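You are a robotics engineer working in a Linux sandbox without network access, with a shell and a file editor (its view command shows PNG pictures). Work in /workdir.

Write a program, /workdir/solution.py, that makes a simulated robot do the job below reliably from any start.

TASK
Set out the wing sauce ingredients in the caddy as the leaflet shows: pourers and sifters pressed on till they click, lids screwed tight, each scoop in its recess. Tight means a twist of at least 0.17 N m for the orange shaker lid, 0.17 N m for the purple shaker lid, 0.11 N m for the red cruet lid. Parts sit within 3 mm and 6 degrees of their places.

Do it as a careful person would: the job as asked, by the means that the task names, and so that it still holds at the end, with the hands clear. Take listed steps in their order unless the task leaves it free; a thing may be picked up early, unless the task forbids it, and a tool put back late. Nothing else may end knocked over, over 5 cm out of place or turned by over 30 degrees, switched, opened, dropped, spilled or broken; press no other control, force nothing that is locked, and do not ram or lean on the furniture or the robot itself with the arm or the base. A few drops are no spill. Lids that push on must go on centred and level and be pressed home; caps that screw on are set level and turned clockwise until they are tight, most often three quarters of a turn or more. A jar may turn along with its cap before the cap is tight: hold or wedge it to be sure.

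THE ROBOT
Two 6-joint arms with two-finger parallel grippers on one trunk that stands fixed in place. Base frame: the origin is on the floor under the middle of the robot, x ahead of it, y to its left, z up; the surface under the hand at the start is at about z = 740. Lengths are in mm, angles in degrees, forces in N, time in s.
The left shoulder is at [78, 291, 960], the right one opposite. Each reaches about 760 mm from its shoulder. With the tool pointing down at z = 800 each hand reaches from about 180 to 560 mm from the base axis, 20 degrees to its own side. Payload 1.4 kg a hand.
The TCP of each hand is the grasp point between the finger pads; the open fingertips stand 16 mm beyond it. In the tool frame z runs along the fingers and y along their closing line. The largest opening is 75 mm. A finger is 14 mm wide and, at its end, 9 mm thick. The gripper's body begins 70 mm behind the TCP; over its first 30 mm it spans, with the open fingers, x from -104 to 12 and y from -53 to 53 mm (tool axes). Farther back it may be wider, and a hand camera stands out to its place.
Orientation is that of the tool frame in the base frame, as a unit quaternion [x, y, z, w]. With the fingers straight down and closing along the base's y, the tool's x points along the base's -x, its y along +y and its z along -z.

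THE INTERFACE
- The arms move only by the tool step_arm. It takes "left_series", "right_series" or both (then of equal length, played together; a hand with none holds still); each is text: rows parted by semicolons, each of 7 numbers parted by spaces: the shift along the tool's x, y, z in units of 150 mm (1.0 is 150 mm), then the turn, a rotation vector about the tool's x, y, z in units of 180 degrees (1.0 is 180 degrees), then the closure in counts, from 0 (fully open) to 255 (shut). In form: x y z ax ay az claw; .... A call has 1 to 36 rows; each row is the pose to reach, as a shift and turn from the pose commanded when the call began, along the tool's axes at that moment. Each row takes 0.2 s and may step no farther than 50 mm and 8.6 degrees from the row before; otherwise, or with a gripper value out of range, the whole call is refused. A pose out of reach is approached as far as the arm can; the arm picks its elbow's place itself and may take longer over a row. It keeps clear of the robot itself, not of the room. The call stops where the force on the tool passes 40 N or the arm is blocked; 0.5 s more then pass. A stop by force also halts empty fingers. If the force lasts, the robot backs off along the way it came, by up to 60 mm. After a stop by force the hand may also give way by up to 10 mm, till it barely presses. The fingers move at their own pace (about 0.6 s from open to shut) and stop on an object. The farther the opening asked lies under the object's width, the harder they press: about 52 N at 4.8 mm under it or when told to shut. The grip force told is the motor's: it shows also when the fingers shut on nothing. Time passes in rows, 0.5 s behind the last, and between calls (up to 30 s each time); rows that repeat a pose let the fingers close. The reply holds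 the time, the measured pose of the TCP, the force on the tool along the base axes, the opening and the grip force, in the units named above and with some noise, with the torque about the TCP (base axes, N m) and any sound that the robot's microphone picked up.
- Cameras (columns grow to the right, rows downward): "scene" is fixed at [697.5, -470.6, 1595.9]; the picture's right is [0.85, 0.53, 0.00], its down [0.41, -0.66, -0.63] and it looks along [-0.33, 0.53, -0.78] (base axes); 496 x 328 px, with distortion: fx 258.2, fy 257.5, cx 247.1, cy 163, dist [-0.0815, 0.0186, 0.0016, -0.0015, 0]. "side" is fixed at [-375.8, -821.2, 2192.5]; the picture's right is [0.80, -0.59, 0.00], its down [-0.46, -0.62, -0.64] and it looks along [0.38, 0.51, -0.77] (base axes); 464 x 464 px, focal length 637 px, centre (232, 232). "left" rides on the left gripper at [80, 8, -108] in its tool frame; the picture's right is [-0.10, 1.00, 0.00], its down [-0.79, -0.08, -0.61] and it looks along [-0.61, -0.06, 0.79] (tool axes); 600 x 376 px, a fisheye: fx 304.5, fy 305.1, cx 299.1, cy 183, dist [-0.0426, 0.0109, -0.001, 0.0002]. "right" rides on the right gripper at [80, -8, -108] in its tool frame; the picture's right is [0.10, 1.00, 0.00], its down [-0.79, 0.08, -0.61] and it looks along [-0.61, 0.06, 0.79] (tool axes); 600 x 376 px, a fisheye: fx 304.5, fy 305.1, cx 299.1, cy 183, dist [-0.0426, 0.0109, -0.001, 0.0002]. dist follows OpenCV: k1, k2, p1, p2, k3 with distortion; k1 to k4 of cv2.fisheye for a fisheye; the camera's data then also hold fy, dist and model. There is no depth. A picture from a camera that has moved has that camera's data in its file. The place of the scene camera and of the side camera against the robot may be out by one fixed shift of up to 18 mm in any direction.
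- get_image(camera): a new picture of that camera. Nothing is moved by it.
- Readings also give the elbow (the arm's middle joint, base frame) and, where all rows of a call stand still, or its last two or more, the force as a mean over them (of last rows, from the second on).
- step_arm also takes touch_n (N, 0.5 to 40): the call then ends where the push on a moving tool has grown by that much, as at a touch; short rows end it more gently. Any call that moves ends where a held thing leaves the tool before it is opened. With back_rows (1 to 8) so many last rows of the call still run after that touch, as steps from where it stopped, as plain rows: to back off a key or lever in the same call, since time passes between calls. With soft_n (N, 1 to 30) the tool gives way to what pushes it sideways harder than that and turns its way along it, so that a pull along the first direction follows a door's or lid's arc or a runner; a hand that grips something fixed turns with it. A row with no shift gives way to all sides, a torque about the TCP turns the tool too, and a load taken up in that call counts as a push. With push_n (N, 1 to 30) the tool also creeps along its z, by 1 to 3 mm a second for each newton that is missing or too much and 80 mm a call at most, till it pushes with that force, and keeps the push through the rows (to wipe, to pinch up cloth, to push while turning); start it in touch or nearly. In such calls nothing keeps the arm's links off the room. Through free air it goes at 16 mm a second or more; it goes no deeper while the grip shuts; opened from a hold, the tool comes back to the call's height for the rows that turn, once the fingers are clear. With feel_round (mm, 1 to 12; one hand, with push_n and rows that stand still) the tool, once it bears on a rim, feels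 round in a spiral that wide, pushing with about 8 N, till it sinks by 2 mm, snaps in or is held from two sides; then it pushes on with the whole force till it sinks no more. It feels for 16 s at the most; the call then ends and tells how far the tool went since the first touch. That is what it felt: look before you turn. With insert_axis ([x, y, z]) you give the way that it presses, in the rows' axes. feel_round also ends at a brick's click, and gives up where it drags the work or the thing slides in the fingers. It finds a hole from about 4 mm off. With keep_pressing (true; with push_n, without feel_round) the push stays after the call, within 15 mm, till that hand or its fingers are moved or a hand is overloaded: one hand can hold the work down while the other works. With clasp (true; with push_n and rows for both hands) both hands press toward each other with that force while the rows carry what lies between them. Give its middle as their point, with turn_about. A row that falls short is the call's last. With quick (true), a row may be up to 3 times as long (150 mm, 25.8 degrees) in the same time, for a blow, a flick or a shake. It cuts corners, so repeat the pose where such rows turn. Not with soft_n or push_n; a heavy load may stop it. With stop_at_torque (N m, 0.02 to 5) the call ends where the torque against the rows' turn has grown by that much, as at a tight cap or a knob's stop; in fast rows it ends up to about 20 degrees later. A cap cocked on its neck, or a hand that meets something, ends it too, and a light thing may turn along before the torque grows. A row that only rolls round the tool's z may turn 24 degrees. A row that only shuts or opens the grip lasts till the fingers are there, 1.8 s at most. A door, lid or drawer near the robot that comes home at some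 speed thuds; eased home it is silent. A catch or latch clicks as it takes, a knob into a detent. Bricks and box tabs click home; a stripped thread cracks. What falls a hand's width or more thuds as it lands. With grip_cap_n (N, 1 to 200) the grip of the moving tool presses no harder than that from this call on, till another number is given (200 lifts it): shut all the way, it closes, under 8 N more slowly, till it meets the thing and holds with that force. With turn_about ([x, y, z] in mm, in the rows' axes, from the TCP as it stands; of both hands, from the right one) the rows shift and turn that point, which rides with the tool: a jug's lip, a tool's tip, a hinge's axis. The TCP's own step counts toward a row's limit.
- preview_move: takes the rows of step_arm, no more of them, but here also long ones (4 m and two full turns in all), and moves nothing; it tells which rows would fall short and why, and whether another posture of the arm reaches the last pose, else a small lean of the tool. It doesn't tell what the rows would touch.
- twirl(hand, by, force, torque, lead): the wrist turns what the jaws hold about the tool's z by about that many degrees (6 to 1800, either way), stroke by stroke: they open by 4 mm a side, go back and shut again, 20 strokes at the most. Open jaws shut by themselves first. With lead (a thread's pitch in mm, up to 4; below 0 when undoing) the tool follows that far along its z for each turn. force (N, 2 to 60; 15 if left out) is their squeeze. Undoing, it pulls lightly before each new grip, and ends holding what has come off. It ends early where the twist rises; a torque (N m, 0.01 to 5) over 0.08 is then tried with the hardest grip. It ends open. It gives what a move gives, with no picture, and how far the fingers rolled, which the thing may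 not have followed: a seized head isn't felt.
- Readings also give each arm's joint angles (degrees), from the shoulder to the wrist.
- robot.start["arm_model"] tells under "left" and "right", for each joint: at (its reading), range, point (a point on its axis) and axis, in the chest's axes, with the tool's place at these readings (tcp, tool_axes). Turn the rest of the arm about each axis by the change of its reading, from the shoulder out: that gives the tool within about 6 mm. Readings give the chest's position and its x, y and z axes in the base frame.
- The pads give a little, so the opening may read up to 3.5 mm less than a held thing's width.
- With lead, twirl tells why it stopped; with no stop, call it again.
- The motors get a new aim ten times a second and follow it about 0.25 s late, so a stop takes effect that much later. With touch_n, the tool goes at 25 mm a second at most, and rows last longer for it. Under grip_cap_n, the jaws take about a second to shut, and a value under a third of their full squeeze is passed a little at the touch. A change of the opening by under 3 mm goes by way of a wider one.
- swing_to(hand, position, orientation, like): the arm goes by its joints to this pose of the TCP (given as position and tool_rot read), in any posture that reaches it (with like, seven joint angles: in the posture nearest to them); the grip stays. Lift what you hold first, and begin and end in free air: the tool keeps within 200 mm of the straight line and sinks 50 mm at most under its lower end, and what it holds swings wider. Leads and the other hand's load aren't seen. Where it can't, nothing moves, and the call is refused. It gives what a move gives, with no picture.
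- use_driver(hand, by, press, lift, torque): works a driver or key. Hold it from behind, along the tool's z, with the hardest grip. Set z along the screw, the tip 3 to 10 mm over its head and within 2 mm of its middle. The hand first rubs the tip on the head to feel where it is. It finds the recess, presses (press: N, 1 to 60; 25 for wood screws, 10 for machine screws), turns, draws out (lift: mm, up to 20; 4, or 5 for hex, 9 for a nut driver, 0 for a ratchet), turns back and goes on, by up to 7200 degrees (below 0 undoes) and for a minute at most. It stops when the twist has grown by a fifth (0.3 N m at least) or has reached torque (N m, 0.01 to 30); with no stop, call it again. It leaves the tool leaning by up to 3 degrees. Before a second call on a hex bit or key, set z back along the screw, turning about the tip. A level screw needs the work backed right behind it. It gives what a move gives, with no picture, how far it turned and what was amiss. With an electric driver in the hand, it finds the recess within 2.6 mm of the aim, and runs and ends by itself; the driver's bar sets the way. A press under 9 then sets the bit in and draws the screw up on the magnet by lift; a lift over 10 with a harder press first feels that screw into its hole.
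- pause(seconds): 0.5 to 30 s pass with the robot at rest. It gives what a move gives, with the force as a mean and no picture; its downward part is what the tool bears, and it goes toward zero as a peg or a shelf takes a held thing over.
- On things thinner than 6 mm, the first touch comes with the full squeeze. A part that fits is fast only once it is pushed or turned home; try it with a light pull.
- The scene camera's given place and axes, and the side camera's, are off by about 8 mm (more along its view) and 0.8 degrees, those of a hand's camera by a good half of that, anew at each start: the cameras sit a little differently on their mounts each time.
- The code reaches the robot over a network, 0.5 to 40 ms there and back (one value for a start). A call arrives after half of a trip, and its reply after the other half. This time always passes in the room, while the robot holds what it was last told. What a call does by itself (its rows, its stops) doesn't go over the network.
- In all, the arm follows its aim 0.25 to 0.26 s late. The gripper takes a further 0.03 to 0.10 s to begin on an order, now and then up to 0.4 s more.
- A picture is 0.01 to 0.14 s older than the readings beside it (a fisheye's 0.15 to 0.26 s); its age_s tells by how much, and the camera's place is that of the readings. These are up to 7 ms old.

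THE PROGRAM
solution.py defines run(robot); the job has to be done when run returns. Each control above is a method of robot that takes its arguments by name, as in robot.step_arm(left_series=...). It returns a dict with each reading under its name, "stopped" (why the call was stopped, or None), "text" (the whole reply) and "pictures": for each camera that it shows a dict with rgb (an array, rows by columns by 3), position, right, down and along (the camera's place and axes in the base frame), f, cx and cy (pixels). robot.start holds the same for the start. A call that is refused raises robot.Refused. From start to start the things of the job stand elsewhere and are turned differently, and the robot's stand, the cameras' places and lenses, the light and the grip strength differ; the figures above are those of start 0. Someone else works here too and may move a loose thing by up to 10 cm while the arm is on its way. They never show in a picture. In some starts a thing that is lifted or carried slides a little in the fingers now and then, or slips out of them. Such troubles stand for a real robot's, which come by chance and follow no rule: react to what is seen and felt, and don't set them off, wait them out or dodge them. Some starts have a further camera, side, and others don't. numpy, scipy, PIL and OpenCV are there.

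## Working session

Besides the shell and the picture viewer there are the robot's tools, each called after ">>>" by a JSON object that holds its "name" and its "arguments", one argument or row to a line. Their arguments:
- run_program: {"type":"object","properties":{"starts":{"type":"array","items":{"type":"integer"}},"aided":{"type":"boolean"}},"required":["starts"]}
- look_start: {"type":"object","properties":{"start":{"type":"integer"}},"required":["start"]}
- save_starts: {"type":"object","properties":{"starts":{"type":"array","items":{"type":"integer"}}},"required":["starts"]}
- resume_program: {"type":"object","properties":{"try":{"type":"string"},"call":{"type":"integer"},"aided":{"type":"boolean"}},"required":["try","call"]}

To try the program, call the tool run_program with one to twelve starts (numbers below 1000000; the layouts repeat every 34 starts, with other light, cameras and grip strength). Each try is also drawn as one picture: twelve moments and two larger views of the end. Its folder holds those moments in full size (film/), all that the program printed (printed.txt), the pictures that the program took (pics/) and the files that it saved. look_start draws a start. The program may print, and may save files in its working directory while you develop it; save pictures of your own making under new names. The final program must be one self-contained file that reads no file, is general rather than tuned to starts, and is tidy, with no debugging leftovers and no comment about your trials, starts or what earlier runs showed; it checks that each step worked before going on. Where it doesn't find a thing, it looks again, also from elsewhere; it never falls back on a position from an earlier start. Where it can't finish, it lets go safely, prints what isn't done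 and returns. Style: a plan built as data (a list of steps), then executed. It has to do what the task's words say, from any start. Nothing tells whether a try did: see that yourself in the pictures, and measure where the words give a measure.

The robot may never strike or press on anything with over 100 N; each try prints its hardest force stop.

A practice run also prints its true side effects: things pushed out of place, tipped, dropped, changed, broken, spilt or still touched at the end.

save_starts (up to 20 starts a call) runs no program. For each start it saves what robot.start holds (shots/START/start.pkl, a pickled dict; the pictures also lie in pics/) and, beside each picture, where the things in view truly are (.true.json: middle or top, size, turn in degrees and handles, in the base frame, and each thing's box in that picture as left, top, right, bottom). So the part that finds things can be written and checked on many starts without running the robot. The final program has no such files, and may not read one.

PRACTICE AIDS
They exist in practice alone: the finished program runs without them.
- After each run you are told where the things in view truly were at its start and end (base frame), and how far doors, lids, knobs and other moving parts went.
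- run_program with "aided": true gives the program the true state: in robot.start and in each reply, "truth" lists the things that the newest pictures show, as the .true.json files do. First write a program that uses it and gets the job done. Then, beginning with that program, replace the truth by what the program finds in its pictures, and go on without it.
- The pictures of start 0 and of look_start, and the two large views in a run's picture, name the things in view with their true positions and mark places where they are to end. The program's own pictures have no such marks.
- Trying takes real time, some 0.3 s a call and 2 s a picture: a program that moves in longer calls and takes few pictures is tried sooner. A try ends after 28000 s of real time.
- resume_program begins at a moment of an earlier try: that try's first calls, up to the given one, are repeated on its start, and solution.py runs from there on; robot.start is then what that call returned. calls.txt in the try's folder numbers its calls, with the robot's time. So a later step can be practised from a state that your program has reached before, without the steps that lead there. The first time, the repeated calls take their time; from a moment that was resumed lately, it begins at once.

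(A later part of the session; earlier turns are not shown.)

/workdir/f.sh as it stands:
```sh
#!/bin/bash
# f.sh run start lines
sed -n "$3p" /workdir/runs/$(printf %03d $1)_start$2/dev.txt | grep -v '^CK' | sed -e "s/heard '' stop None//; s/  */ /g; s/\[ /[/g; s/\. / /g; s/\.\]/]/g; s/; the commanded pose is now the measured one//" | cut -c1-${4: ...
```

```bash
cd /workdir && ./f.sh 37 54 268,312 190; ./f.sh 37 54 376,398 190; ./f.sh 37 54 226,240 190
```

```text
470 STEP press_on white sifter True 42 calls cpu 6
470 take orange right
473 caddy --
473 see orange ok sup 0.77 seen 0.76 ch [-1.4 -0.7 1.6 -0.1 -0.1 0 ] lean 0.1 err [-1.3 2.4 1.6]
478 see orange ok sup 0.67 seen 0.69 ch [-0.3 1.1 0.9 0.1 0.1 0 ] lean 0.0 err [-2.5 2.3 2.6]
480 !! MOVED orange [-3 -2 0] to [595.0, -301.0, 750.0] yaw 16.0 16.0 tilt 0 0
481 closed off [-1.9 -1.1 -2.4] opening 41.3 / 42.3 F [1.3 0.3 0.1]
483 see orange ok sup 0.96 seen 0.36 ch [0 -0 -0.1 -0 -0 -0 ] lean 0.1 err [-3.1 3.2 2.4]
484 taken stance [593 -296 793 -71 48] open 41.3 in hand [9.6 0 17.2] F [-0.4 -0.2 -0.6] true [486.4 70.5 32 ] yaw 95 tilt 0
487 caddy sup 0.82 seen 0.21 surprise 0.9 d [-0 0.5 0.2 0 0 -0 ]
487 see orange NO sup 0.44 seen 0.70 ch [0 0 0 0 0 0] lean 1.0 err [5.5 -3.9 2.6]
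487 see yellow ok sup 0.73 seen 0.42 ch [0.5 0.2 0.1 -0 0 0 ] lean 1.2 err [1.3 -1.2 -5.8]
490 caddy sup 0.80 seen 0.27 surprise 0.4 d [-0 -0.2 -0 -0 -0 0 ]
490 see orange ok sup 0.73 seen 0.68 ch [0.6 -0.5 0.4 -5.3 -1.9 0 ] lean 6.6 err [5.2 -3.7 2 ]
490 see yellow ok sup 0.75 seen 0.31 ch [0 -0.1 -0.5 0 -0 0 ] lean 1.2 err [1.4 -1.2 -6.3]
490 approach off [0.4 -1.2 24.1 -5.1 -1.7 -0.2] push 0.4 heard 'snap' stop None [24 49] true [-8.3 78 104 ] yaw -141 tilt 7
orange shaker lid: a pose is out of reach
494 caddy --
494 see orange ok sup 0.75 seen 0.69 ch [0.1 -0.4 -0.2 0.3 0.1 -0 ] lean 0.5 err [-5.7 2.8 2.9]
497 caddy --
497 see orange ok sup 0.72 seen 0.64 ch [0 -0.2 -0.1 0.1 0 -0 ] lean 0.3 err [-7.3 2.8 2.5]
497 approach off [0.6 -0.1 9.9 0.2 0 -0.1] push -0.2 [-76 43] true [490.5 75.8 10 ] yaw 73 tilt 1
500 descend off [0.9 -0.4 0.5 0 -0.3 -0.1] push 2.7 true [490.5 75.8 1 ] yaw 73 tilt 1
502 let_go off [-0 -0.3 -1.6 0 -0 -0.1] push 0.4 true [489.5 76 0 ] yaw 73 tilt 0
503 take orange right
506 caddy --
506 see orange ok sup 0.77 seen 0.77 ch [0.8 -3.4 2.1 -0.1 -0 0 ] lean 0.1 err [-2.6 2.7 2.1]
512 see orange ok sup 0.73 seen 0.69 ch [0.3 -0.2 0.1 0.1 0 0 ] lean 0.0 err [-2.3 2.9 2.2]
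518 !! MOVED orange [2 0 3] to [601.0, -303.0, 753.0] yaw -6.0 -6.0 tilt 0 0
519 closed off [2.1 0.3 1.5] opening 41.1 / 42.3 F [-0.3 0.1 -0.1]
521 see orange ok sup 0.90 seen 0.41 ch [-0 0.5 1.2 0.3 0.2 0 ] lean 0.4 err [-2.9 3 0.3]
522 taken stance [602 -297 798 -75 48] open 41.3 in hand [11.8 0.1 18.7] F [0.3 0.3 -0.6] true [490.1 78.9 35 ] yaw 73 tilt 0
525 caddy --
525 caddy --
525 see orange ok sup 0.85 seen 0.69 ch [0.2 -0.3 0.8 -0 -0.1 -0 ] lean 1.2 err [-0.5 -1.1 0.8]
525 see yellow ok sup 0.57 seen 0.58 ch [-0.3 1.1 0 -0 -0 -0 ] lean 1.2 err [0.3 -1.9 -5.8]
528 caddy sup 0.75 seen 0.15 surprise 1.2 d [-0.7 -0.9 -0.4 -0.1 -0 0.1]
528 see orange ok sup 0.64 seen 0.68 ch [-0.2 -0.1 0.2 0 0 0 ] lean 1.1 err [0.3 -1 0.7]
528 see yellow ok sup 0.61 seen 0.54 ch [-0.1 -0.1 -0.7 0 -0 -0 ] lean 1.2 err [0.4 -2 -6.5]
528 approach off [0.8 1.9 23.9 0.2 0.1 0.3] push -0.2 [-26 49] true [-4.3 72.1 105 ] yaw 175 tilt 2
535 descend off [0.1 -0.2 7.6 -0.2 0.1 -0 ] push 2.1 true [-1.8 74.7 89 ] yaw 174 tilt 1
535 STIR (4.5, 0, 1.0)
538 descend off [-0.9 -1.1 7.3 -0.4 0.2 -0.1] push 2.0 true [-1.8 74.7 89 ] yaw 174 tilt 1
538 STIR (2.5, 0.0, 2.5)

635 tap off [2.2 1.5 8 0.1 -0.2 0.3] push 1.5 true [-0.6 75.5 89 ] yaw 175 tilt 1
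637 descend off [2.1 1.1 7.3 -0.2 -0.3 0.3] push 2.0 true [-0.6 75.5 89 ] yaw 175 tilt 1
638 tap off [-4.1 -0.3 7.8 0.2 0.6 -0 ] push 1.0 true [-2.6 75.9 89 ] yaw 175 tilt 1
640 descend off [-2.8 -0.5 7.8 0.2 0.8 -0.1] push 1.9 true [-3.5 76.1 89 ] yaw 175 tilt 1
640 !! MOVED yellow [-2 -4 0] to [503.0, 177.0, 837.0] yaw -17.0 -17.0 tilt 1 2
641 tap off [2 -3.7 8 -0.7 -0.7 -0.1] push -0.1 true [-0 73.3 89 ] yaw 175 tilt 2
643 descend off [2.6 -3 8 -0.7 -0.6 -0.1] push 0.8 true [-1 73.5 89 ] yaw 175 tilt 2
643 !! MOVED yellow [3 2 0] to [506.0, 180.0, 837.0] yaw -16.0 -16.0 tilt 1 2
644 tap off [-0.1 2.5 7.8 0.3 0.3 0.1] push 2.2 true [-2.4 76.9 89 ] yaw 175 tilt 1
646 descend off [-0.2 2.4 7.5 0.2 0.3 0.2] push 1.2 true [-2.4 76.9 89 ] yaw 175 tilt 1
647 tap off [-3 -3.5 7.7 -0.5 0.4 -0.6] push 1.2 true [-1.8 74.7 89 ] yaw 174 tilt 1
649 descend off [-2.5 -2.9 7 -0.9 0.3 -0.5] push 2.5 true [-2 73.7 88 ] yaw 174 tilt 0
650 tap off [4.2 -1.3 7.8 -0.7 -0.4 0.2] push 3.0 true [-1.6 75.7 89 ] yaw 175 tilt 1
652 descend off [3.5 -1.3 7.3 -0.5 -0.7 0.2] push 1.3 true [-0.6 75.5 89 ] yaw 175 tilt 2
653 tap off [-2.7 1.5 8 0.4 0.7 -0.1] push 1.2 true [-2.4 76.9 89 ] yaw 175 tilt 2
655 descend off [-3.1 1.6 7.5 0.3 0.8 0 ] push 2.3 true [-3.5 76.1 89 ] yaw 175 tilt 1
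655 STIR (2.5, 0.0, 2.5)
658 descend off [-3.7 0.6 7.5 0 0.8 -0 ] push 2.6 true [-3.5 76.1 89 ] yaw 175 tilt 1
659 tap off [1.9 2.1 7.8 -0.1 -0.1 0.6] push 2.3 true [-1.4 76.7 89 ] yaw 176 tilt 1
661 descend off [1.7 2 7.6 -0.1 -0 0.4] push 2.5 true [-1.4 76.7 89 ] yaw 176 tilt 1
orange shaker lid: it does not go in
661 !! MOVED ginger [-2 -2 27] to [503.0, 177.0, 821.0] yaw -81.0 -81.0 tilt 1 2
661 !! MOVED yellow [-2 -2 26] to [504.0, 177.0, 863.0] yaw -16.0 -15.0 tilt 1 2

409 tap off [3.8 2 8.6 0.7 -0.5 -0.1] push 1.6 true [-7.9 85.1 98 ] yaw 65 tilt 1
410 tap off [1.7 2.3 8.6 0.6 -0.3 0.2] push 0.8 true [-11.6 76.6 98 ] yaw 65 tilt 0
411 tap off [1.7 0.2 8.3 0.6 -0.2 -0.1] push 1.3 true [-2 78.8 98 ] yaw 65 tilt 0
412 tap off [0.9 1.7 8.5 0.4 -0.3 0.1] push 0.9 true [-10.6 81.5 98 ] yaw 65 tilt 0
413 tap off [1.9 1.9 8.7 0.3 -0.4 0.2] push 1.4 true [-7.9 74.9 98 ] yaw 65 tilt 0
414 tap off [1.4 1.1 8.7 -0 -0 -0.1] push 0.2 true [-4.4 82.3 98 ] yaw 65 tilt 0
415 tap off [1.9 1.3 8.6 0.4 -0.2 0 ] push 0.7 true [-12.4 77.8 98 ] yaw 65 tilt 0
416 tap off [1.3 0.3 3.6 0.1 -0.1 0 ] push 1.6 true [-3.5 76.1 93 ] yaw 65 tilt 0
418 descend off [1.7 1.6 3.5 0.6 -0.4 -0 ] push 1.4 true [-4.5 76.3 93 ] yaw 65 tilt 0
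422 STOP stopped in row 4 (right hand): the arm was blocked F [-0.4 -0.5 10.4] [506 170 851 14 48]
423 press off [0.3 0.8 2 0.2 -0 0 ] push 0.8 heard 'snap' stop None true [-3.7 75.1 91 ] yaw 65 tilt 0
425 let_go off [-2.7 -1.7 -0.6 -0.5 0.5 0.2] push -0.2 heard 'snap' stop None true [-3.7 75.1 91 ] yaw 65 tilt 0
428 caddy sup 0.84 seen 0.27 surprise 0.6 d [-0.1 0.4 0.4 0 0 -0 ]
428 see yellow ok sup 0.88 seen 0.41 ch [-1 -1 -6.2 1.1 -0.4 0 ] lean 1.2 err [1.4 -1.7 -5.9]
428 check_seat yellow 6.3
```

```bash
cd /workdir && ./f.sh 37 54 178,208 190; ./f.sh 37 67 170,204 150 | grep -v tap
```

```text
347 descend off [1.3 -1.7 11.9 -0.7 -0.5 0.1] push 1.7 true [-63.2 78.5 135.5] yaw -145 tilt 0
347 STIR (4.5, 0, 1.0)
350 descend off [1.6 -2.8 3 -1.1 -0.8 -0.1] push 2.2 true [-62.2 78.3 127.5] yaw -146 tilt 0
355 press off [-0.1 -0.1 1.1 -0 0 0.1] push 0.9 heard 'snap' stop None true [-63.8 75.6 125.5] yaw -145 tilt 1
357 let_go off [0.1 -0.3 0.7 0.1 0 -0.2] push 0.2 heard 'snap' stop None true [-63.9 74.6 125.5] yaw -145 tilt 0
360 caddy --
360 caddy --
360 see beige ok sup 0.81 seen 1.00 ch [-0.1 -0.1 0 -0 -0 -0 ] lean 0.0 err [-0.5 -1 0 ]
360 check_seat beige 0.1
360 left 0.1 true [-63.9 74.6 125.5] yaw -145 tilt 0 seat [-64.5 73.7 125.5]
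360 STEP press_on beige pourer True 38 calls cpu 6
360 take yellow right
364 caddy --
364 see yellow ok sup 0.64 seen 1.00 ch [-0.7 -2.6 0.6 0.1 -0 0 ] lean 0.1 err [3.8 0.7 0.6]
368 see yellow ok sup 0.58 seen 1.00 ch [-0.3 0.6 -0.3 0.1 -0 -0 ] lean 0.1 err [3.1 0.5 0.3]
372 closed off [-0.2 0.1 -0.2] opening 32.4 / 34.6 F [0 -0.2 0.3]
374 see yellow ok sup 0.64 seen 0.69 ch [-0.2 0.2 0.3 0.1 -0.1 0 ] lean 0.3 err [3.8 -1.2 0.6]
375 taken stance [318 -315 792 63 48] open 32.4 in hand [8 0.3 16.3] F [0.3 0.3 -0.7] true [439.6 -196.5 34 ] yaw 64 tilt 0
378 caddy sup 0.87 seen 0.17 surprise 0.9 d [0.5 -0.6 -1.2 -0.1 -0.1 0 ]
378 see yellow ok sup 0.71 seen 0.68 ch [0.3 -0.2 -0.1 -0 0 -0 ] lean 0.2 err [3.4 -3 2.6]
378 see ginger ok sup 0.66 seen 0.85 ch [0.4 -0.2 0.1 0 0 0.1] lean 0.0 err [-0.3 -0.3 0.1]
381 caddy sup 0.86 seen 0.24 surprise 0.5 d [-0 0.3 0 0 -0 -0 ]
381 see yellow ok sup 0.74 seen 0.69 ch [-0 -0 0 -0 0 -0] lean 0.2 err [2.7 -2.9 2.9]
381 see ginger ok sup 0.67 seen 0.86 ch [0 0 0 -0 -0 0.1] lean 0.0 err [-0.4 -0.3 0.1]
381 approach off [0.1 1.5 18.6 0.1 -0.2 -0.1] push 0.4 [14 48] true [-7.3 77.8 107 ] yaw 65 tilt 0
387 descend off [1.6 1.4 8.8 0.4 -0.4 0.1] push 0.4 true [-8.3 78 98 ] yaw 65 tilt 1
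387 STIR (4.5, 0, 1.0)
389 tap off [2.8 1.7 8.5 0.5 -0.5 0 ] push 0.2 true [-7.9 80 98 ] yaw 65 tilt 1
390 tap off [1.3 1.3 8.7 0.2 -0.2 0 ] push 0.2 true [-7.3 77.8 98 ] yaw 65 tilt 0
391 tap off [1.3 1.4 8.7 0.1 -0.1 0 ] push 0.9 true [-8.9 80.2 98 ] yaw 65 tilt 0

334 STIR (4.5, 0, 1.0)
344 STIR (4.5, 0, 1.0)
354 STIR (4.5, 0, 1.0)
364 STIR (4.5, 0, 1.0)
beige pourer: it does not go in
```

```bash
cd /workdir && cat > dev/stats.py <<'E'
import re,glob,sys,numpy as np
from collections import defaultdict
def placements(runs):
    for f in sorted(sum([glob.glob(f'/workdir/runs/{r:03d}_start*/dev.txt') for r in runs],[])):
        cur=None; name=None; errs={}
        for l in open(f):
            w=l.split()
            if len(w)>2 and w[1]=='take': name=w[2]; hand=w[3]
            m=re.match(r'\d+\s+see (\S+) (ok|NO) .*err \[(.*)\]',l)
            if m: errs[m[1]]=np.array(m[3].split(),float)
            m=re.match(r'(\d+)\s+approach off \[(.*?)\].*stop \S+.* \[\s*(\S+)\s+(\S+)\s*\] (true|no)',l)
            if m:
                if cur: yield cur
                cur=dict(run=f.split('/')[-2],call=int(m[1]),name=name,hand=hand,head=float(m[3]),tilt=float(m[4]),h=float(m[2].split()[2]),err=errs.get(name),taps=0,stirs=0,fail=False,seat=float(m[2].split()[2])>12.5)
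            if cur and len(w)>1 and w[1]=='tap': cur['taps']+=1
            if cur and len(w)>1 and w[1]=='STIR': cur['stirs']+=1
            if cur and 'does not' in l: cur['fail']=True
        if cur: yield cur
if __name__=='__main__':
    P=[p for p in placements(map(int,sys.argv[1:])) if p['seat']]
    fam=lambda n:'bottle' if n in('soy','vinegar','ginger','garlic','maple') else 'pourer' if n in('blue','beige') else 'sifter' if n in('yellow','white') else 'lid' if n in('red','orange','purple') else 'scoop'
    G=defaultdict(list)
    for p in P: G[fam(p['name']),0 if p['tilt']<24 else 1 if p['tilt']<43 else 2].append(p)
    for k in sorted(G):
        g=G[k]; E=np.array([p['err'] for p in g if p['err'] is not None]).reshape(-1,3)
        print(k,len(g),'xy err med %.1f p90 %.1f z mean %.1f sd %.1f'%(np.median(np.hypot(*E[:,:2].T)),np.percentile(np.hypot(*E[:,:2].T),90),E[:,2].mean(),E[:,2].std()),'direct',sum(p['stirs']==0 for p in g),'stir',sum(p['stirs']>0 and p['taps']==0 for p in g),'taps',sorted(p['taps'] for p in g if p['taps']),'fail',sum(p['fail'] for p in g))
    for p in P:
        if p['taps']>8 or p['fail']: print(p['run'],p['call'],p['name'],p['hand'],p['head'],p['tilt'],p['err'],p['taps'],p['fail'])
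E
python3 dev/stats.py 34 37
```

```text
('bottle', 0) 76 xy err med 0.8 p90 1.6 z mean 0.0 sd 1.1 direct 72 stir 3 taps [4] fail 0
('bottle', 1) 30 xy err med 1.4 p90 4.0 z mean 0.1 sd 1.1 direct 20 stir 7 taps [5, 9, 37] fail 1
('bottle', 2) 5 xy err med 1.4 p90 1.7 z mean 0.0 sd 1.0 direct 4 stir 1 taps [] fail 0
('lid', 0) 31 xy err med 1.1 p90 1.8 z mean 0.5 sd 0.8 direct 24 stir 3 taps [1, 4, 4, 9] fail 0
('lid', 1) 32 xy err med 0.7 p90 2.1 z mean 0.5 sd 0.7 direct 6 stir 16 taps [2, 2, 4, 4, 4, 6, 6, 9, 11, 11] fail 0
('lid', 2) 4 xy err med 3.1 p90 5.7 z mean 1.2 sd 0.6 direct 1 stir 1 taps [18, 30] fail 1
('pourer', 0) 16 xy err med 1.2 p90 1.7 z mean 0.1 sd 0.9 direct 15 stir 0 taps [3] fail 0
('pourer', 1) 19 xy err med 1.1 p90 2.4 z mean 0.4 sd 1.1 direct 12 stir 5 taps [4, 37] fail 1
('pourer', 2) 9 xy err med 1.8 p90 3.4 z mean 0.5 sd 0.7 direct 4 stir 5 taps [] fail 0
('scoop', 0) 83 xy err med 1.4 p90 2.9 z mean 1.5 sd 3.7 direct 59 stir 7 taps [1, 1, 1, 2, 3, 5, 6, 9, 9, 10, 16, 18, 29, 37, 37, 37, 37] fail 8
('scoop', 1) 16 xy err med 2.3 p90 4.3 z mean 0.4 sd 0.9 direct 13 stir 2 taps [37] fail 2
('scoop', 2) 1 xy err med 0.6 p90 0.6 z mean 1.6 sd 0.0 direct 1 stir 0 taps [] fail 0
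('sifter', 0) 20 xy err med 0.9 p90 1.7 z mean 0.9 sd 0.8 direct 14 stir 6 taps [] fail 0
('sifter', 1) 17 xy err med 1.3 p90 2.2 z mean 0.9 sd 0.7 direct 8 stir 9 taps [] fail 0
('sifter', 2) 1 xy err med 4.0 p90 4.0 z mean 2.9 sd 0.0 direct 0 stir 0 taps [26] fail 0
034_start38 835 hTB left 5.0 6.0 [-525.6  -73.    29.1] 5 True
034_start40 231 maple left -6.0 26.0 [ 0.8 -2.1  0.6] 37 True
034_start42 449 orange right -9.0 41.0 [ 1.2 -0.5  1. ] 11 False
034_start42 800 hTB left -72.0 37.0 [ 1.4  3.2 -0. ] 37 True
034_start44 399 purple right 17.0 32.0 [ 1.2 -0.9  0.8] 9 False
034_start44 651 hTB left 7.0 -0.0 [ 0.2 -0.3  3.1] 29 False
034_start44 715 hts left 24.0 -0.0 [ 0.5 -0.7  2.6] 10 False
034_start44 756 TB right -62.0 -10.0 [ 1.4 -0.   3.2] 37 True
034_start49 853 hts right -55.0 10.0 [0.9 0.3 2.8] 9 False
034_start50 762 hTB left -73.0 10.0 [0.5 0.2 3.2] 9 False
037_start52 1000 hts left 27.0 -10.0 [-0.1  3.  -1.8] 1 True
037_start52 1075 hts right -60.0 20.0 [0.7 2.  0.1] 2 True
037_start52 1110 hts right 120.0 -10.0 [ 0.5  1.1 -0.8] 37 True
037_start52 1192 hts right -60.0 20.0 [1.4 0.7 1.2] 16 True
037_start54 122 garlic left -56.0 40.0 [-3.9  1.5  0.9] 9 False
037_start54 381 yellow right 14.0 48.0 [ 2.7 -2.9  2.9] 26 False
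037_start54 528 orange right -26.0 49.0 [ 0.3 -1.   0.7] 30 True
037_start56 604 purple right 33.0 26.0 [ 0.3 -0.2  0.6] 11 False
037_start56 892 hts right -46.0 26.0 [0.1 0.5 2. ] 0 True
037_start66 677 red right 6.0 51.0 None 18 False
037_start67 318 beige right -19.0 41.0 [ 1.1 -0.7  0.5] 37 True
037_start67 915 hts left -95.0 10.0 [-0.3 -0.5  3. ] 18 False
037_start79 530 purple right 2.0 20.0 [ 1.7 -0.8  0.8] 9 False
037_start79 948 ts left 45.0 2.0 [-1.  -0.7  4.2] 37 True
037_start79 1033 ts right -65.0 0.0 [ 0.9 -0.7  2.8] 37 True
```

```bash
cd /workdir && n=$(grep -n "take hts" runs/037_start52/dev.txt | head -1 | cut -d: -f1); ./f.sh 37 52 $n,$((n+75)) 165 | grep -v "caddy \|tap off"
```

```text
889 take hts left
892 see hts ok sup 0.75 seen 1.00 ch [-0.9 -0.9 -0.6 -0.7 0.3 0.1] lean 1.0 err [0.9 0.2 -0.6]
896 see hts ok sup 0.68 seen 0.97 ch [-0.2 0.2 0.3 -0.2 0.1 -0.1] lean 1.2 err [1 0.4 -0.3]
898 closed off [1 -1.2 0.4] opening 11.1 / 13.0 F [0.3 -0.3 0.8]
900 see hts ok sup 0.74 seen 0.56 ch [0.7 -0 -0 -0 0 -0.4] lean 1.3 err [1.7 0.1 -2.1]
901 taken stance [227 -75 796 -21 -1] open 11.1 in hand [-27.9 -0.6 23.6] F [0.5 -0.9 -0.3] true [262.5 -179.4 31 ] yaw -88 tilt 6
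904 see hts ok sup 0.76 seen 0.57 ch [-0.2 -0 0 0 -0.1 -0.4] lean 0.3 err [-0.9 2 0.7]
907 see hts ok sup 0.77 seen 0.56 ch [0.1 -0.1 0 -0 -0.1 -0.1] lean 0.2 err [-1.1 1.3 0.8]
907 approach off [0.4 1.4 8.8 -0.1 -0.2 -0.2] push 0.3 [36 0] true [-395.8 5.2 12 ] yaw 70 tilt 6
909 descend off [-0.1 -0.7 7.7 -0.3 0 -0.2] push 2.3 true [-394.8 5.2 9 ] yaw 70 tilt 6
911 let_go off [-0 0.1 8.1 -0.1 -0 0.1] push -0.1 true [-394.8 5.2 4 ] yaw 70 tilt 0
912 take hts left
915 see hts ok sup 0.71 seen 0.94 ch [0.7 1.5 0.8 -0.3 0.8 0.2] lean 1.1 err [-1.3 1 0.8]
919 see hts ok sup 0.67 seen 0.92 ch [-0.2 -0.2 0.1 -0 0 -0.1] lean 1.2 err [-1.2 0.7 1 ]
922 closed off [-1.5 -0.2 -1.2] opening 12.6 / 13.0 F [0.1 -0.1 0.4]
924 see hts ok sup 0.69 seen 0.35 ch [0.2 -0.1 -0 0 -0 -0.2] lean 1.2 err [-2.4 1.3 -0.6]
925 taken stance [384 485 801 40 9] open 12.6 in hand [-73 -0.1 36.1] F [-0.3 0 -0.5] true [-392.5 4.9 19 ] yaw 69 tilt 16
925 !! MOVED hTB [-8 -27 3] to [348.0, 197.0, 764.0] yaw -90.0 -123.0 tilt 0 3
928 see hts ok sup 0.73 seen 0.43 ch [-0 -3.4 -7.4 -1.3 -0.2 -0.1] lean 1.2 err [0.6 -0 0.8]
931 see hts ok sup 0.64 seen 0.43 ch [-0.2 -0.5 0.5 0.1 -0 0 ] lean 0.2 err [0.2 -0.6 -1 ]
931 approach off [0.1 0.7 15 0.2 0.1 -0.1] push 0.6 [27 11] true [-3 -0.5 29 ] yaw 0 tilt 7
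half teaspoon scoop: the hand met something
939 see hts ok sup 0.61 seen 0.40 ch [0.1 -0.3 0.4 -0 0 -0.1] lean 1.5 err [-0.3 -0.4 -2.7]
942 see hts ok sup 0.58 seen 0.40 ch [0.1 -0.2 0.2 -0 0 -0.1] lean 1.2 err [0.4 0.2 -2.2]
942 approach off [1.7 2 8.8 0 0.1 -0.1] push 0.2 [40 10] true [-397.8 8.2 16 ] yaw 70 tilt 10
944 descend off [1 1.5 5.5 0.3 -0.2 -0 ] push 3.5 true [-398.8 8.2 8 ] yaw 70 tilt 5
946 let_go off [1 1.1 5.7 0.3 -0.3 0 ] push -0.1 true [-398.8 7.2 4 ] yaw 70 tilt 0
947 take hts left
950 see hts ok sup 0.68 seen 0.94 ch [0.2 2.6 0.9 -0.5 1.6 -0.3] lean 1.8 err [-0.8 1 0.8]
955 see hts ok sup 0.64 seen 0.94 ch [-0.1 0.2 -0.5 0.2 0.1 0 ] lean 1.8 err [-0.9 1 0.4]
959 closed off [0.3 0.1 0.3] opening 10.8 / 13.0 F [-0.2 0.2 1.2]
961 see hts ok sup 0.64 seen 0.60 ch [0.6 0 -0.1 0.1 -0 -0.6] lean 1.8 err [-3.2 1.5 -0.9]
962 taken stance [403 530 802 36 26] open 10.8 in hand [-18.8 -0.4 36.8] F [0.1 0.6 -0.3] true [-399.5 10.9 37 ] yaw 69 tilt 0
965 see hts ok sup 0.58 seen 0.60 ch [0.2 0 0.2 0 -0 -0.1] lean 0.2 err [0.9 2.7 -0.9]
965 !! MOVED hTB [3 -3 13] to [351.0, 194.0, 777.0] yaw -122.0 -122.0 tilt 3 13
968 see hts ok sup 0.58 seen 0.60 ch [-0.3 -0 0 0 -0.1 0.1] lean 1.0 err [0.4 3.5 -0.9]
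968 approach off [2.3 5.8 18.1 0.9 -0.4 -0.2] push 2.1 [24 27] true [-1 0.5 32 ] yaw 0 tilt 3
half teaspoon scoop: the hand met something
969 !! MOVED hTB [-1 1 -11] to [350.0, 195.0, 766.0] yaw -121.0 -122.0 tilt 13 0
973 see hts ok sup 0.66 seen 0.59 ch [0.6 0 0.1 0 -0 -0 ] lean 1.8 err [-3.1 2 -1 ]
976 see hts ok sup 0.64 seen 0.61 ch [-0.1 -0.1 -0.1 0 -0.1 -0.3] lean 1.9 err [-2.3 1.9 -0.8]
976 approach off [0.5 -0.3 8.8 -0.3 -0.1 -0.3] push -0.0 [36 25] true [-396.8 7.2 14 ] yaw 70 tilt 0
979 descend off [-0 0.3 -0.6 0.1 0 -0 ] push 4.0 true [-398.8 8.2 4 ] yaw 70 tilt 0
981 let_go off [-0.1 0.4 -0.5 -0 -0.2 -0.1] push 0.3 true [-398.8 8.2 4 ] yaw 70 tilt 0
982 take hts left
985 see hts ok sup 0.77 seen 0.98 ch [0.7 0.1 -0.5 -1.2 1 0.1] lean 2.1 err [-0.9 1.1 -0.5]
989 see hts ok sup 0.63 seen 0.86 ch [0.6 0.3 0 -0 0.2 0 ] lean 2.2 err [-1 1.8 -0.5]
991 closed off [-0.6 -0.4 -0.3] opening 12.6 / 13.0 F [0.4 0.4 0.6]
993 see hts ok sup 0.67 seen 0.32 ch [-0.2 -0.1 -0.2 0.2 -0 -0.4] lean 2.1 err [-1.5 1.8 -2.7]
994 taken stance [388 491 800 39 -12] open 12.6 in hand [-77.9 0.4 10.4] F [-0.1 -0.2 -0.2] true [-399.5 9.9 34 ] yaw 69 tilt 0
997 see hts ok sup 0.58 seen 0.30 ch [-0.1 -0 -0 0 -0.1 0.3] lean 0.3 err [-0.7 2.3 -1.6]
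1000 see hts ok sup 0.59 seen 0.31 ch [-0.1 -0 -0 0 -0 0.1] lean 0.4 err [-0.1 3 -1.8]
1000 approach off [0.8 1.3 17.2 0.4 -0.1 -0.2] push 1.5 [27 -10] true [-2 -3.5 32 ] yaw 0 tilt 2
1000 !! MOVED hTB [5 -2 12] to [356.0, 193.0, 781.0] yaw -122.0 -123.0 tilt 4 20
1006 descend off [1.9 2.8 8.3 0.5 -0.3 -0.1] push 6.6 true [-1 0.5 25 ] yaw 0 tilt 9
1006 STIR (4.5, 0, 1.0)
1010 descend off [-0.5 -1.9 2.7 -0.4 0.2 -0.1] push 7.6 true [-5 -4.5 23 ] yaw 0 tilt 12
1011 !! MOVED hTB [-1 3 -12] to [355.0, 201.0, 766.0] yaw -127.0 -123.0 tilt 20 0
1012 let_go off [-2.3 -4.2 0.7 -0.7 0.4 -0 ] push 1.0 true [-13.1 -4.6 23 ] yaw 4 tilt 17
```

```bash
cd /workdir && n=$(grep -n "take ts" runs/037_start79/dev.txt | head -1 | cut -d: -f1); ./f.sh 37 79 $n,$((n+20)) 165 | grep -v "caddy ";  n=$(grep -n "take ts" runs/037_start79/dev.txt | sed -n 2p | cut -d: -f1); ./f.sh 37 79 $n,$((n+16)) 165 | grep -v "caddy "
```

```text
925 take ts left
930 see ts ok sup 0.70 seen 0.96 ch [-0.1 0.1 0.4 -0.2 1.3 -0.2] lean 1.3 err [-0.1 0.4 0.4]
934 see ts ok sup 0.70 seen 0.94 ch [-0.2 -0.9 1.2 -0.6 0.4 -0.1] lean 1.8 err [-0.3 -0.5 1.7]
939 closed off [-0.1 0.4 -0.8] opening 12.6 / 13.0 F [0.1 0.1 0.4]
941 see ts ok sup 0.65 seen 0.32 ch [0 -0.5 -0.4 -0 0.1 -0.5] lean 2.0 err [-1.2 -0.7 1.8]
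942 taken stance [258 -125 803 65 -1] open 12.6 in hand [-75.5 0.2 22.8] F [-0.2 0.3 -0.2] true [297.7 3.7 38 ] yaw 0 tilt 1
945 see ts ok sup 0.77 seen 0.30 ch [0 -1.3 0.7 -2 -0.1 -0 ] lean 1.6 err [-0.4 0.5 2.6]
948 see ts ok sup 0.71 seen 0.30 ch [0 -1 0.6 -0.1 -0 -0 ] lean 0.3 err [-1 -0.7 4.2]
948 approach off [0.7 -1.3 16.2 -0.2 -0.2 -0 ] push 0.1 [45 2] true [64.8 -2.4 25 ] yaw 0 tilt 3
954 descend off [-0.4 -0.8 5.9 -0.2 0.1 -0.1] push 6.7 true [63.8 -1.4 15 ] yaw 0 tilt 3
954 STIR (4.5, 0, 1.0)
956 tap off [-0.3 -1.3 5.8 -0.1 0.1 -0.1] push 5.5 true [62 -1.4 15 ] yaw 1 tilt 3
957 tap off [-0.5 0.2 6.3 0.2 -0.2 0.1] push 5.0 true [64.1 -2.4 15 ] yaw 1 tilt 3
958 tap off [-1.2 -1.8 5.4 -0.2 0.2 -0.1] push 4.9 true [64.8 -2.4 15 ] yaw 0 tilt 3
959 tap off [0.4 -0.3 6 0.1 -0.2 -0.2] push 6.0 true [62 -1.4 15 ] yaw 1 tilt 3
960 tap off [-1.2 -0.5 6.4 0.2 0.1 -0.2] push 5.9 true [64.8 -2.4 15 ] yaw 0 tilt 3
961 tap off [-0.2 -2.3 5.3 -0.3 0.1 -0.2] push 5.3 true [62 -1.4 15 ] yaw 1 tilt 3
962 tap off [0.6 1 6.7 0.3 -0.3 0.1] push 5.2 true [63.1 -2.4 15 ] yaw 1 tilt 3

1013 take ts right
1017 see ts ok sup 0.70 seen 0.87 ch [0.3 1.8 1.4 -0.7 1.1 0.1] lean 1.7 err [0.2 -0.9 1.3]
1021 see ts ok sup 0.64 seen 0.92 ch [-0.8 -0.2 0.2 0.1 0.5 -0 ] lean 2.0 err [-0.6 -1 1.5]
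1024 closed off [-0.9 -0.5 -1.3] opening 12.8 / 13.0 F [0.5 0.2 0.2]
1026 see ts ok sup 0.74 seen 0.33 ch [0.3 0.1 0.4 -0.1 0.1 -0.1] lean 2.3 err [0.6 -1.3 2 ]
1027 taken stance [259 -125 803 -41 -1] open 12.8 in hand [-76.9 -0.1 21.2] F [-0.4 0 -0.6] true [297 4.7 38 ] yaw 1 tilt 0
1030 see ts ok sup 0.75 seen 0.34 ch [0.2 0.1 0.2 -0.1 0.2 -0.1] lean 0.5 err [0.9 -0.4 3.1]
1033 see ts ok sup 0.77 seen 0.33 ch [0.1 0 0.2 -0.1 0.1 -0.1] lean 0.2 err [0.9 -0.7 2.8]
1033 approach off [0.6 -0.3 16.8 -0.1 0.2 -0.4] push 0.1 [-65 0] true [62.8 -1.4 27 ] yaw 0 tilt 2
1036 descend off [-0.4 -0 4.6 0 0 0 ] push 2.6 true [62.1 -2.4 14 ] yaw 1 tilt 3
1036 STIR (4.5, 0, 1.0)
1038 tap off [-0.6 0.1 3.8 -0.1 0 0.1] push 3.3 true [61 -1.4 14 ] yaw 1 tilt 3
1039 tap off [-0.2 0.1 4.2 -0.1 0 0 ] push 2.8 true [62.1 -3.4 14 ] yaw 1 tilt 3
1040 tap off [-1.9 -1 4.2 -0.1 0.2 0.3] push 3.2 true [62 -1.4 14 ] yaw 1 tilt 2
```

```bash
cd /workdir && sed -n 28,135p src/06_room.py; sed -n '/^def fresh_leads/,$p' src/06_room.py; ./f.sh 37 79 143,149 200
```

```text
    def frames(self, skip=()):
        known = {**self.loose, **{name: self.caddy @ frame for name, frame in self.seated.items()}}
        return {name: frame for name, frame in known.items() if name not in skip}

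    def forget(self, name):
        self.loose.pop(name, None)
        self.seated.pop(name, None)

    def lose(self, name, place):
        if name not in self.fast:
            self.forget(name)
            self.missed.append((name, place))

    def missed_at(self, name):
        return np.reshape([place for other, place in self.missed if other == name], (-1, 3))

    def has_fallen(self, name):
        return name in self.loose and is_fallen(self.loose[name])

    def stack(self, frame):
        """The seated things on one upright with this frame."""
        return [name for name, seat in self.seated.items() if norm((self.caddy @ seat - frame)[:2, 3]) < 15]

    def imagine(self, seats):
        """The room as it will be with these things (name: frame in the caddy) seated too."""
        later = copy(self)
        later.loose = {name: frame for name, frame in self.loose.items() if name not in seats}
        later.seated = {**seats, **self.seated}
        return later

    def floors(self):
        return ([(pose(), Block(3000, 3000, 0, 0, TABLE_Z)), (self.caddy, CADDY_BLOCKS[0])]
                + [(tray, TRAY_FLOOR) for tray in self.trays])

    def level(self, places):
        """The height of the surface under each place."""
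        under = np.concatenate([places[..., :2], np.full(places.shape[:-1] + (1,), TABLE_Z)], -1)
        return np.max([np.where(block.distance(apply(inverse(frame), under)) < 0.01, frame[2, 3] + block.high, 0)
                       for frame, block in self.floors()], 0)

    def stand(self, kind, frame):
        """A measured pose, set on the surface under it. Only a scoop or a fallen thing may lie aslant."""
        yaw, pitch = np.degrees(np.arctan2([frame[1, 0], frame[2, 1]], [frame[0, 0], frame[2, 2]]))
        height = self.level(apply(frame, 0.3 * kind.top * UP)) + (kind.righting.width / 2 if is_fallen(frame) else 0)
        return pose(rz(yaw) @ rx(pitch if is_fallen(frame) or kind.family == "scoop" else 0), [*frame[:2, 3], height])

    def put(self, name, frame):
        self.forget(name)
        self.loose[name] = self.stand(KINDS[name], frame)

    def card(self):
        """The leaflet; while it is not found, all the room that it may take."""
        foot, width = (shift(560, 0, TABLE_Z), 3000) if self.leaflet is None else (self.leaflet, CARD_WIDTH + 8)
        return foot @ pose(ry(CARD_LEAN)), Block(200, width, 0, -100, CARD_HEIGHT + 5, x=98)

    def things(self, skip=()):
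        return [(frame, block) for name, frame in self.frames(skip).items() for block in KINDS[name].solids]

    def rims(self):
        return [(tray, TRAY_RIM) for tray in self.trays]

    def walls(self, skip=()):
        """All that stands up from the floors."""
        return self.rims() + [self.card(), (self.caddy, CADDY_BLOCKS[1])] + self.things(skip)

    def obstacles(self, skip=()):
        return self.floors() + self.walls(skip)

    def overhead(self):
        """Obstacles for an arm that can't be sure where things stand."""
        return self.walls() + [(pose(), Block(3000, 3000, 0, 0, TABLE_Z + TALLEST))]

    def may_hold(self, places, on_caddy):
        """Whether a loose thing is to be looked for at these places: not behind the leaflet, nor in a recess."""
        card, block = self.card()
        allowed = (block.distance(apply(inverse(card), places)) > 4) | (self.leaflet is None)
        for block in RECESSES if on_caddy else CADDY_BLOCKS:
            allowed &= block.distance(apply(inverse(self.caddy), places)) > (0 if on_caddy else 4)
        return allowed

    def cover(self, shot, skip=(), more=()):
        """Tells which points (camera's frame) lie behind something."""
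        blocks = self.things(skip) + list(more) + [(pose(), PLATE)]

        def hidden(points):
            points, covered = apply(shot.camera, points), np.zeros(len(points), bool)
            for frame, block in blocks:
                back = inverse(frame)
                covered |= block.crosses(apply(back, shot.camera[:3, 3]), apply(back, points), 1.0)
            return covered
        return hidden


# ---------------------------------------------------------------------------- finding things

FOUND, LIKELY, SURE = 0.42, 0.54, 0.64


def bamboo_colour(shots, caddy):
    """The deck's colour in one camera's pictures, where it has no glare."""
    deck = apply(caddy, [[x, y, DECK_Z] for x in range(-70, 150, 15) for y in (-70, -55, -40)])
    colours = np.vstack([sample(shot.rgb, shot.pixels(deck))[shot.quality(deck) > 0] for shot in shots])
    order = np.argsort(colours[:, 2] / colours[:, 0])
    return colours[order[len(order) // 10:len(order) // 2]].mean(0)


def likeness(kind, colours, bamboo):
    """How like the thing's colour these are, from 0 to 1; glare may pale it."""
def fresh_leads(room, name, shots):
    """Leads on a lost thing, standing or fallen; each earlier miss at a place counts against it."""
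    kind = KINDS[name]
    leads = list(leads_on(kind, shots, room, True))
    if kind.righting and max([merit for merit, _ in leads] + [0]) < SURE:
        leads += leads_on(kind, shots, room, True, fallen=True)
    return [(merit - 0.08 * (norm((room.missed_at(name) - frame[:3, 3])[:, :2]) < 15).sum(), frame)
            for merit, frame in leads]


def find_on_seat(room, name, seat, shots):
    """Enters a thing that was lost by its seat (caddy's frame), if the pictures show it there; tells whether."""
    misses = norm((room.missed_at(name) - apply(room.caddy, seat[:3, 3]))[:, :2]) < 30
    if misses[-1:].any() and misses.sum() < 3:
        merit, frame = merit_at(KINDS[name], room.caddy @ seat, shots)
        if merit > FOUND:
            room.seated[name] = inverse(room.caddy) @ frame
    return name in room.seated
318 take beige left
321 caddy --
321 see beige NO sup 0.12 seen 1.00 ch [0 0 0 0 0 0] lean 0.0 err [-703.5 209 0.5]
beige pourer: it is not where it was
beige pourer: it is nowhere in sight
beige pourer: no hand can bring it there
```

```bash
cd /workdir && sed -n 48,66p src/01_vision.py; grep -n -A6 "def table_points" src/*.py; sed -n '/^def merit_at/,/^def fresh_leads/p' src/06_room.py; grep survey runs/037_start79/dev.txt | cut -c1-300; grep -A4 "^def records\|^def recs\|^def mkshot\|^def showfit\|^def crop" dev/d.py | cut -c1-200
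```

```text
    def on_plane(self, uv, height):
        """Where the rays of these pixels meet a level plane."""
        rays = self.rays(uv) @ self.camera[:3, :3].T
        return self.camera[:3, 3] + rays * ((height - self.camera[2, 3]) / np.minimum(rays[..., 2], -1e-3))[..., None]

    def quality(self, points, cameras=None):
        """How well points on the table show, from this camera or from others like it; 1 is good."""
        cameras = self.camera if cameras is None else cameras
        seen = apply(inverse(cameras), points)
        clear = sample(cv2.erode(self.clear, np.ones((25, 25), np.uint8)), self.project(seen), cv2.INTER_NEAREST)
        back, above = points[:, 0] - cameras[..., 0, 3, None], cameras[..., 2, 3, None] - points[:, 2]
        past_plate = back * (PLATE_Z - points[:, 2]) < (points[:, 0] - PLATE_X) * above
        return 300.0 * clear * past_plate * above / norm(seen) ** 2


@lru_cache(maxsize=6)
def slopes(shot, blur):
    """Colour gradients along columns and rows, as parts of the local brightness."""
    soft = cv2.GaussianBlur(shot.rgb, (0, 0), blur)
src/06_room.py:7:def table_points(pitch):
src/06_room.py-8-    xs, ys = (np.arange(low, high, pitch) for low, high in zip(TABLE_LOW + pitch / 2, TABLE_HIGH))
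src/06_room.py-9-    return np.stack(np.meshgrid(xs, ys, TABLE_Z), -1).reshape(-1, 3)
src/06_room.py-10-
src/06_room.py-11-
src/06_room.py-12-class Room:
src/06_room.py-13-    """Where things are. What stands in the caddy is kept in the caddy's frame and moves with it.
def merit_at(kind, frame, shots):
    """How well the pictures bear out a thing at about this frame, in edges and colour; and the pose they give it."""
    body, fallen = kind.drawn[0][0], is_fallen(frame)
    points = np.vstack([block.outline(6)[0] for block, _, _, _ in kind.drawn])
    patch = disc(0.65 * body.width, 0, (body.low + body.high) / 2 if fallen else body.high).outline(16)[0]

    def judge(shot, found):
        colour = np.median(sample(shot.rgb, shot.pixels(apply(found, patch))), 0)
        return np.sqrt(likeness(kind, colour, shot.bamboo))
    sigma = [5, 5, 3, 3.0 if kind.family == "scoop" else 0.4, 0.4, 4 if kind.period else 0.01]
    return examine(kind.edges, points, frame, np.array([6, 3, 7, 3, 6, 0.01] if fallen else sigma), shots, judge)


def weigh_up(kind, hint, shots, room):
    """The merit of a hint, and the pose that the pictures give the thing there."""
    frame = room.stand(kind, hint)
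    frames = [frame]
    if kind.period and not is_fallen(frame):
        extent = 110 * kind.period / 360 + 20
        grid = Grid(frame[:2, 3] - extent, frame[:2, 3] + extent, 1.6)
        near = np.exp(-norm(grid.xy - frame[:2, 3]) ** 2 / 200)
        best = sorted(shots, key=lambda shot: -shot.quality(apply(frame, kind.drawn[0][0].outline(6)[0])).mean())[:3]
        turns = [hint for shot in best for hint in
                 sweep(shot, kind.rims(False), grid, frame[2, 3], np.arange(0, kind.period, 5), 1.0, 1, near)]
        frames = [frame] if kind.period == 90 or not turns else []
        for _, turned in sorted(turns, key=lambda hint: -hint[0]):
            if len(frames) < 2 and all(abs(wrap(yaw_of(turned) - yaw_of(other), kind.period)) > 10 for other in frames):
                frames.append(turned)
    return max((merit_at(kind, frame, shots) for frame in frames), key=lambda found: found[0])


def leads_on(kind, shots, room, on_caddy, fallen=False):
    """Yields (merit, frame) where the pictures seem to show a thing and no other one is known to be."""
    hints = [hint for shot in shots for hint in hints_of(kind, shot, room, on_caddy, fallen)]
    for hint in distinct(hints, 14, 6):
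        merit, frame = weigh_up(kind, hint, shots, room)
        frame = room.stand(kind, frame)
        heart = apply(frame, 5 * UP)
        if merit > FOUND and all(block.distance(apply(inverse(at), heart)) > 4 for at, block in room.things()):
            yield merit, frame


def find_things(room, names, shots):
    """Enters those of these things into the room that the pictures show, no two at one place."""
    leads, places = [], []
    for row, name in enumerate(names):
        kind = KINDS[name]
        for merit, frame in leads_on(kind, shots, room, False):
            column = next((k for k, place in enumerate(places) if norm(place - frame[:3, 3]) < 22), len(places))
            places[column:column + 1] = [frame[:3, 3]]
            leads.append((merit, row, column, frame))
            if merit > SURE - 0.08 * (kind.family == "bottle") and kind.family != "scoop":
                break
    merits, frames = np.zeros((len(names), len(places))), {}
    for merit, row, column, frame in sorted(leads, key=lambda lead: lead[0]):
        merits[row, column], frames[row, column] = merit - FOUND / 2, frame
    for row, column in zip(*linear_sum_assignment(merits, maximize=True)):
        if (row, column) in frames:
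            room.put(names[row], frames[row, column])


def fresh_leads(room, name, shots):
86 survey [334. 172. -90.] trays 2 leaf True soy:2 vinegar:4 maple:7 ginger:6 garlic:8 blue:2 beige:732 yellow:1 white:1 red:? orange:2 purple:2 hts:3 ts:2 hTB:1 TB:1 cpu 121
CK 86 survey
def records(run,start='*'):
    f=folder(run,start); L=pickle.load(open(f+'/log.pkl','rb'))
    for e in L['extra']:
        if isinstance(e,dict): e['folder']=f
    return L
def mkshot(e):
    C=e['camera']; rgb=cv2.imread(f"{e['folder']}/sh/{e['call']}.png")[...,::-1]
    S=Shot(dict(rgb=rgb,f=e['focal'][0],fy=e['focal'][1],cx=e['centre'][0],cy=e['centre'][1],dist=e['dist'],right=C[:3,0],down=C[:3,1],along=C[:3,2],position=C[:3,3]),e['hand'],e['opening'])
    S.joints,S.play,S.tag,S.rec,S.bamboo=e['joints'],e['play'],e['tag'],e,e.get('bamboo')
    cover_gripper(S,e['mount']); return S
--
def crop(S,at,half=45,k=4,edges=None,frame=None,g=0.75):
    """pinhole view toward `at`, upright, +-half mm, k px/mm"""
    eye=S.camera[:3,3]; z=unit(at-eye); x=unit(np.cross(z,UP)+1e-6); y=np.cross(z,x); t=(np.arange(int(2*half*k))+.5)/k-half
    im=gam(sample(S.rgb,S.pixels(at+t[None,:,None]*x+t[:,None,None]*y),cv2.INTER_CUBIC),g)
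    if edges is not None:
--
def recs(run,start='*'): return {e['call']:e for e in records(run,start)['extra'] if isinstance(e,dict)}
def showfit(e,name,half=40,k=4,both=True,g=0.6):
    S=mkshot(e); f=[x for x in e['fits'] if x[0]==name][-1]; F=S.camera@f[1]; K=KINDS[name]
    at=apply(F,[0,-35 if K.family=='scoop' else 0,K.top*(0.6 if K.family=='bottle' else .5)]); E=K.edges(inverse(f[1])[:3,3])
    a=crop(S,at,half,k,None,None,g); b=crop(S,at,half,k,E,F,g); cv2.putText(b,f"{e['call']} {f[2]:.2f}",(4,14),0,.5,(255,255,0),1)
    return [a,b] if both else [b]
```

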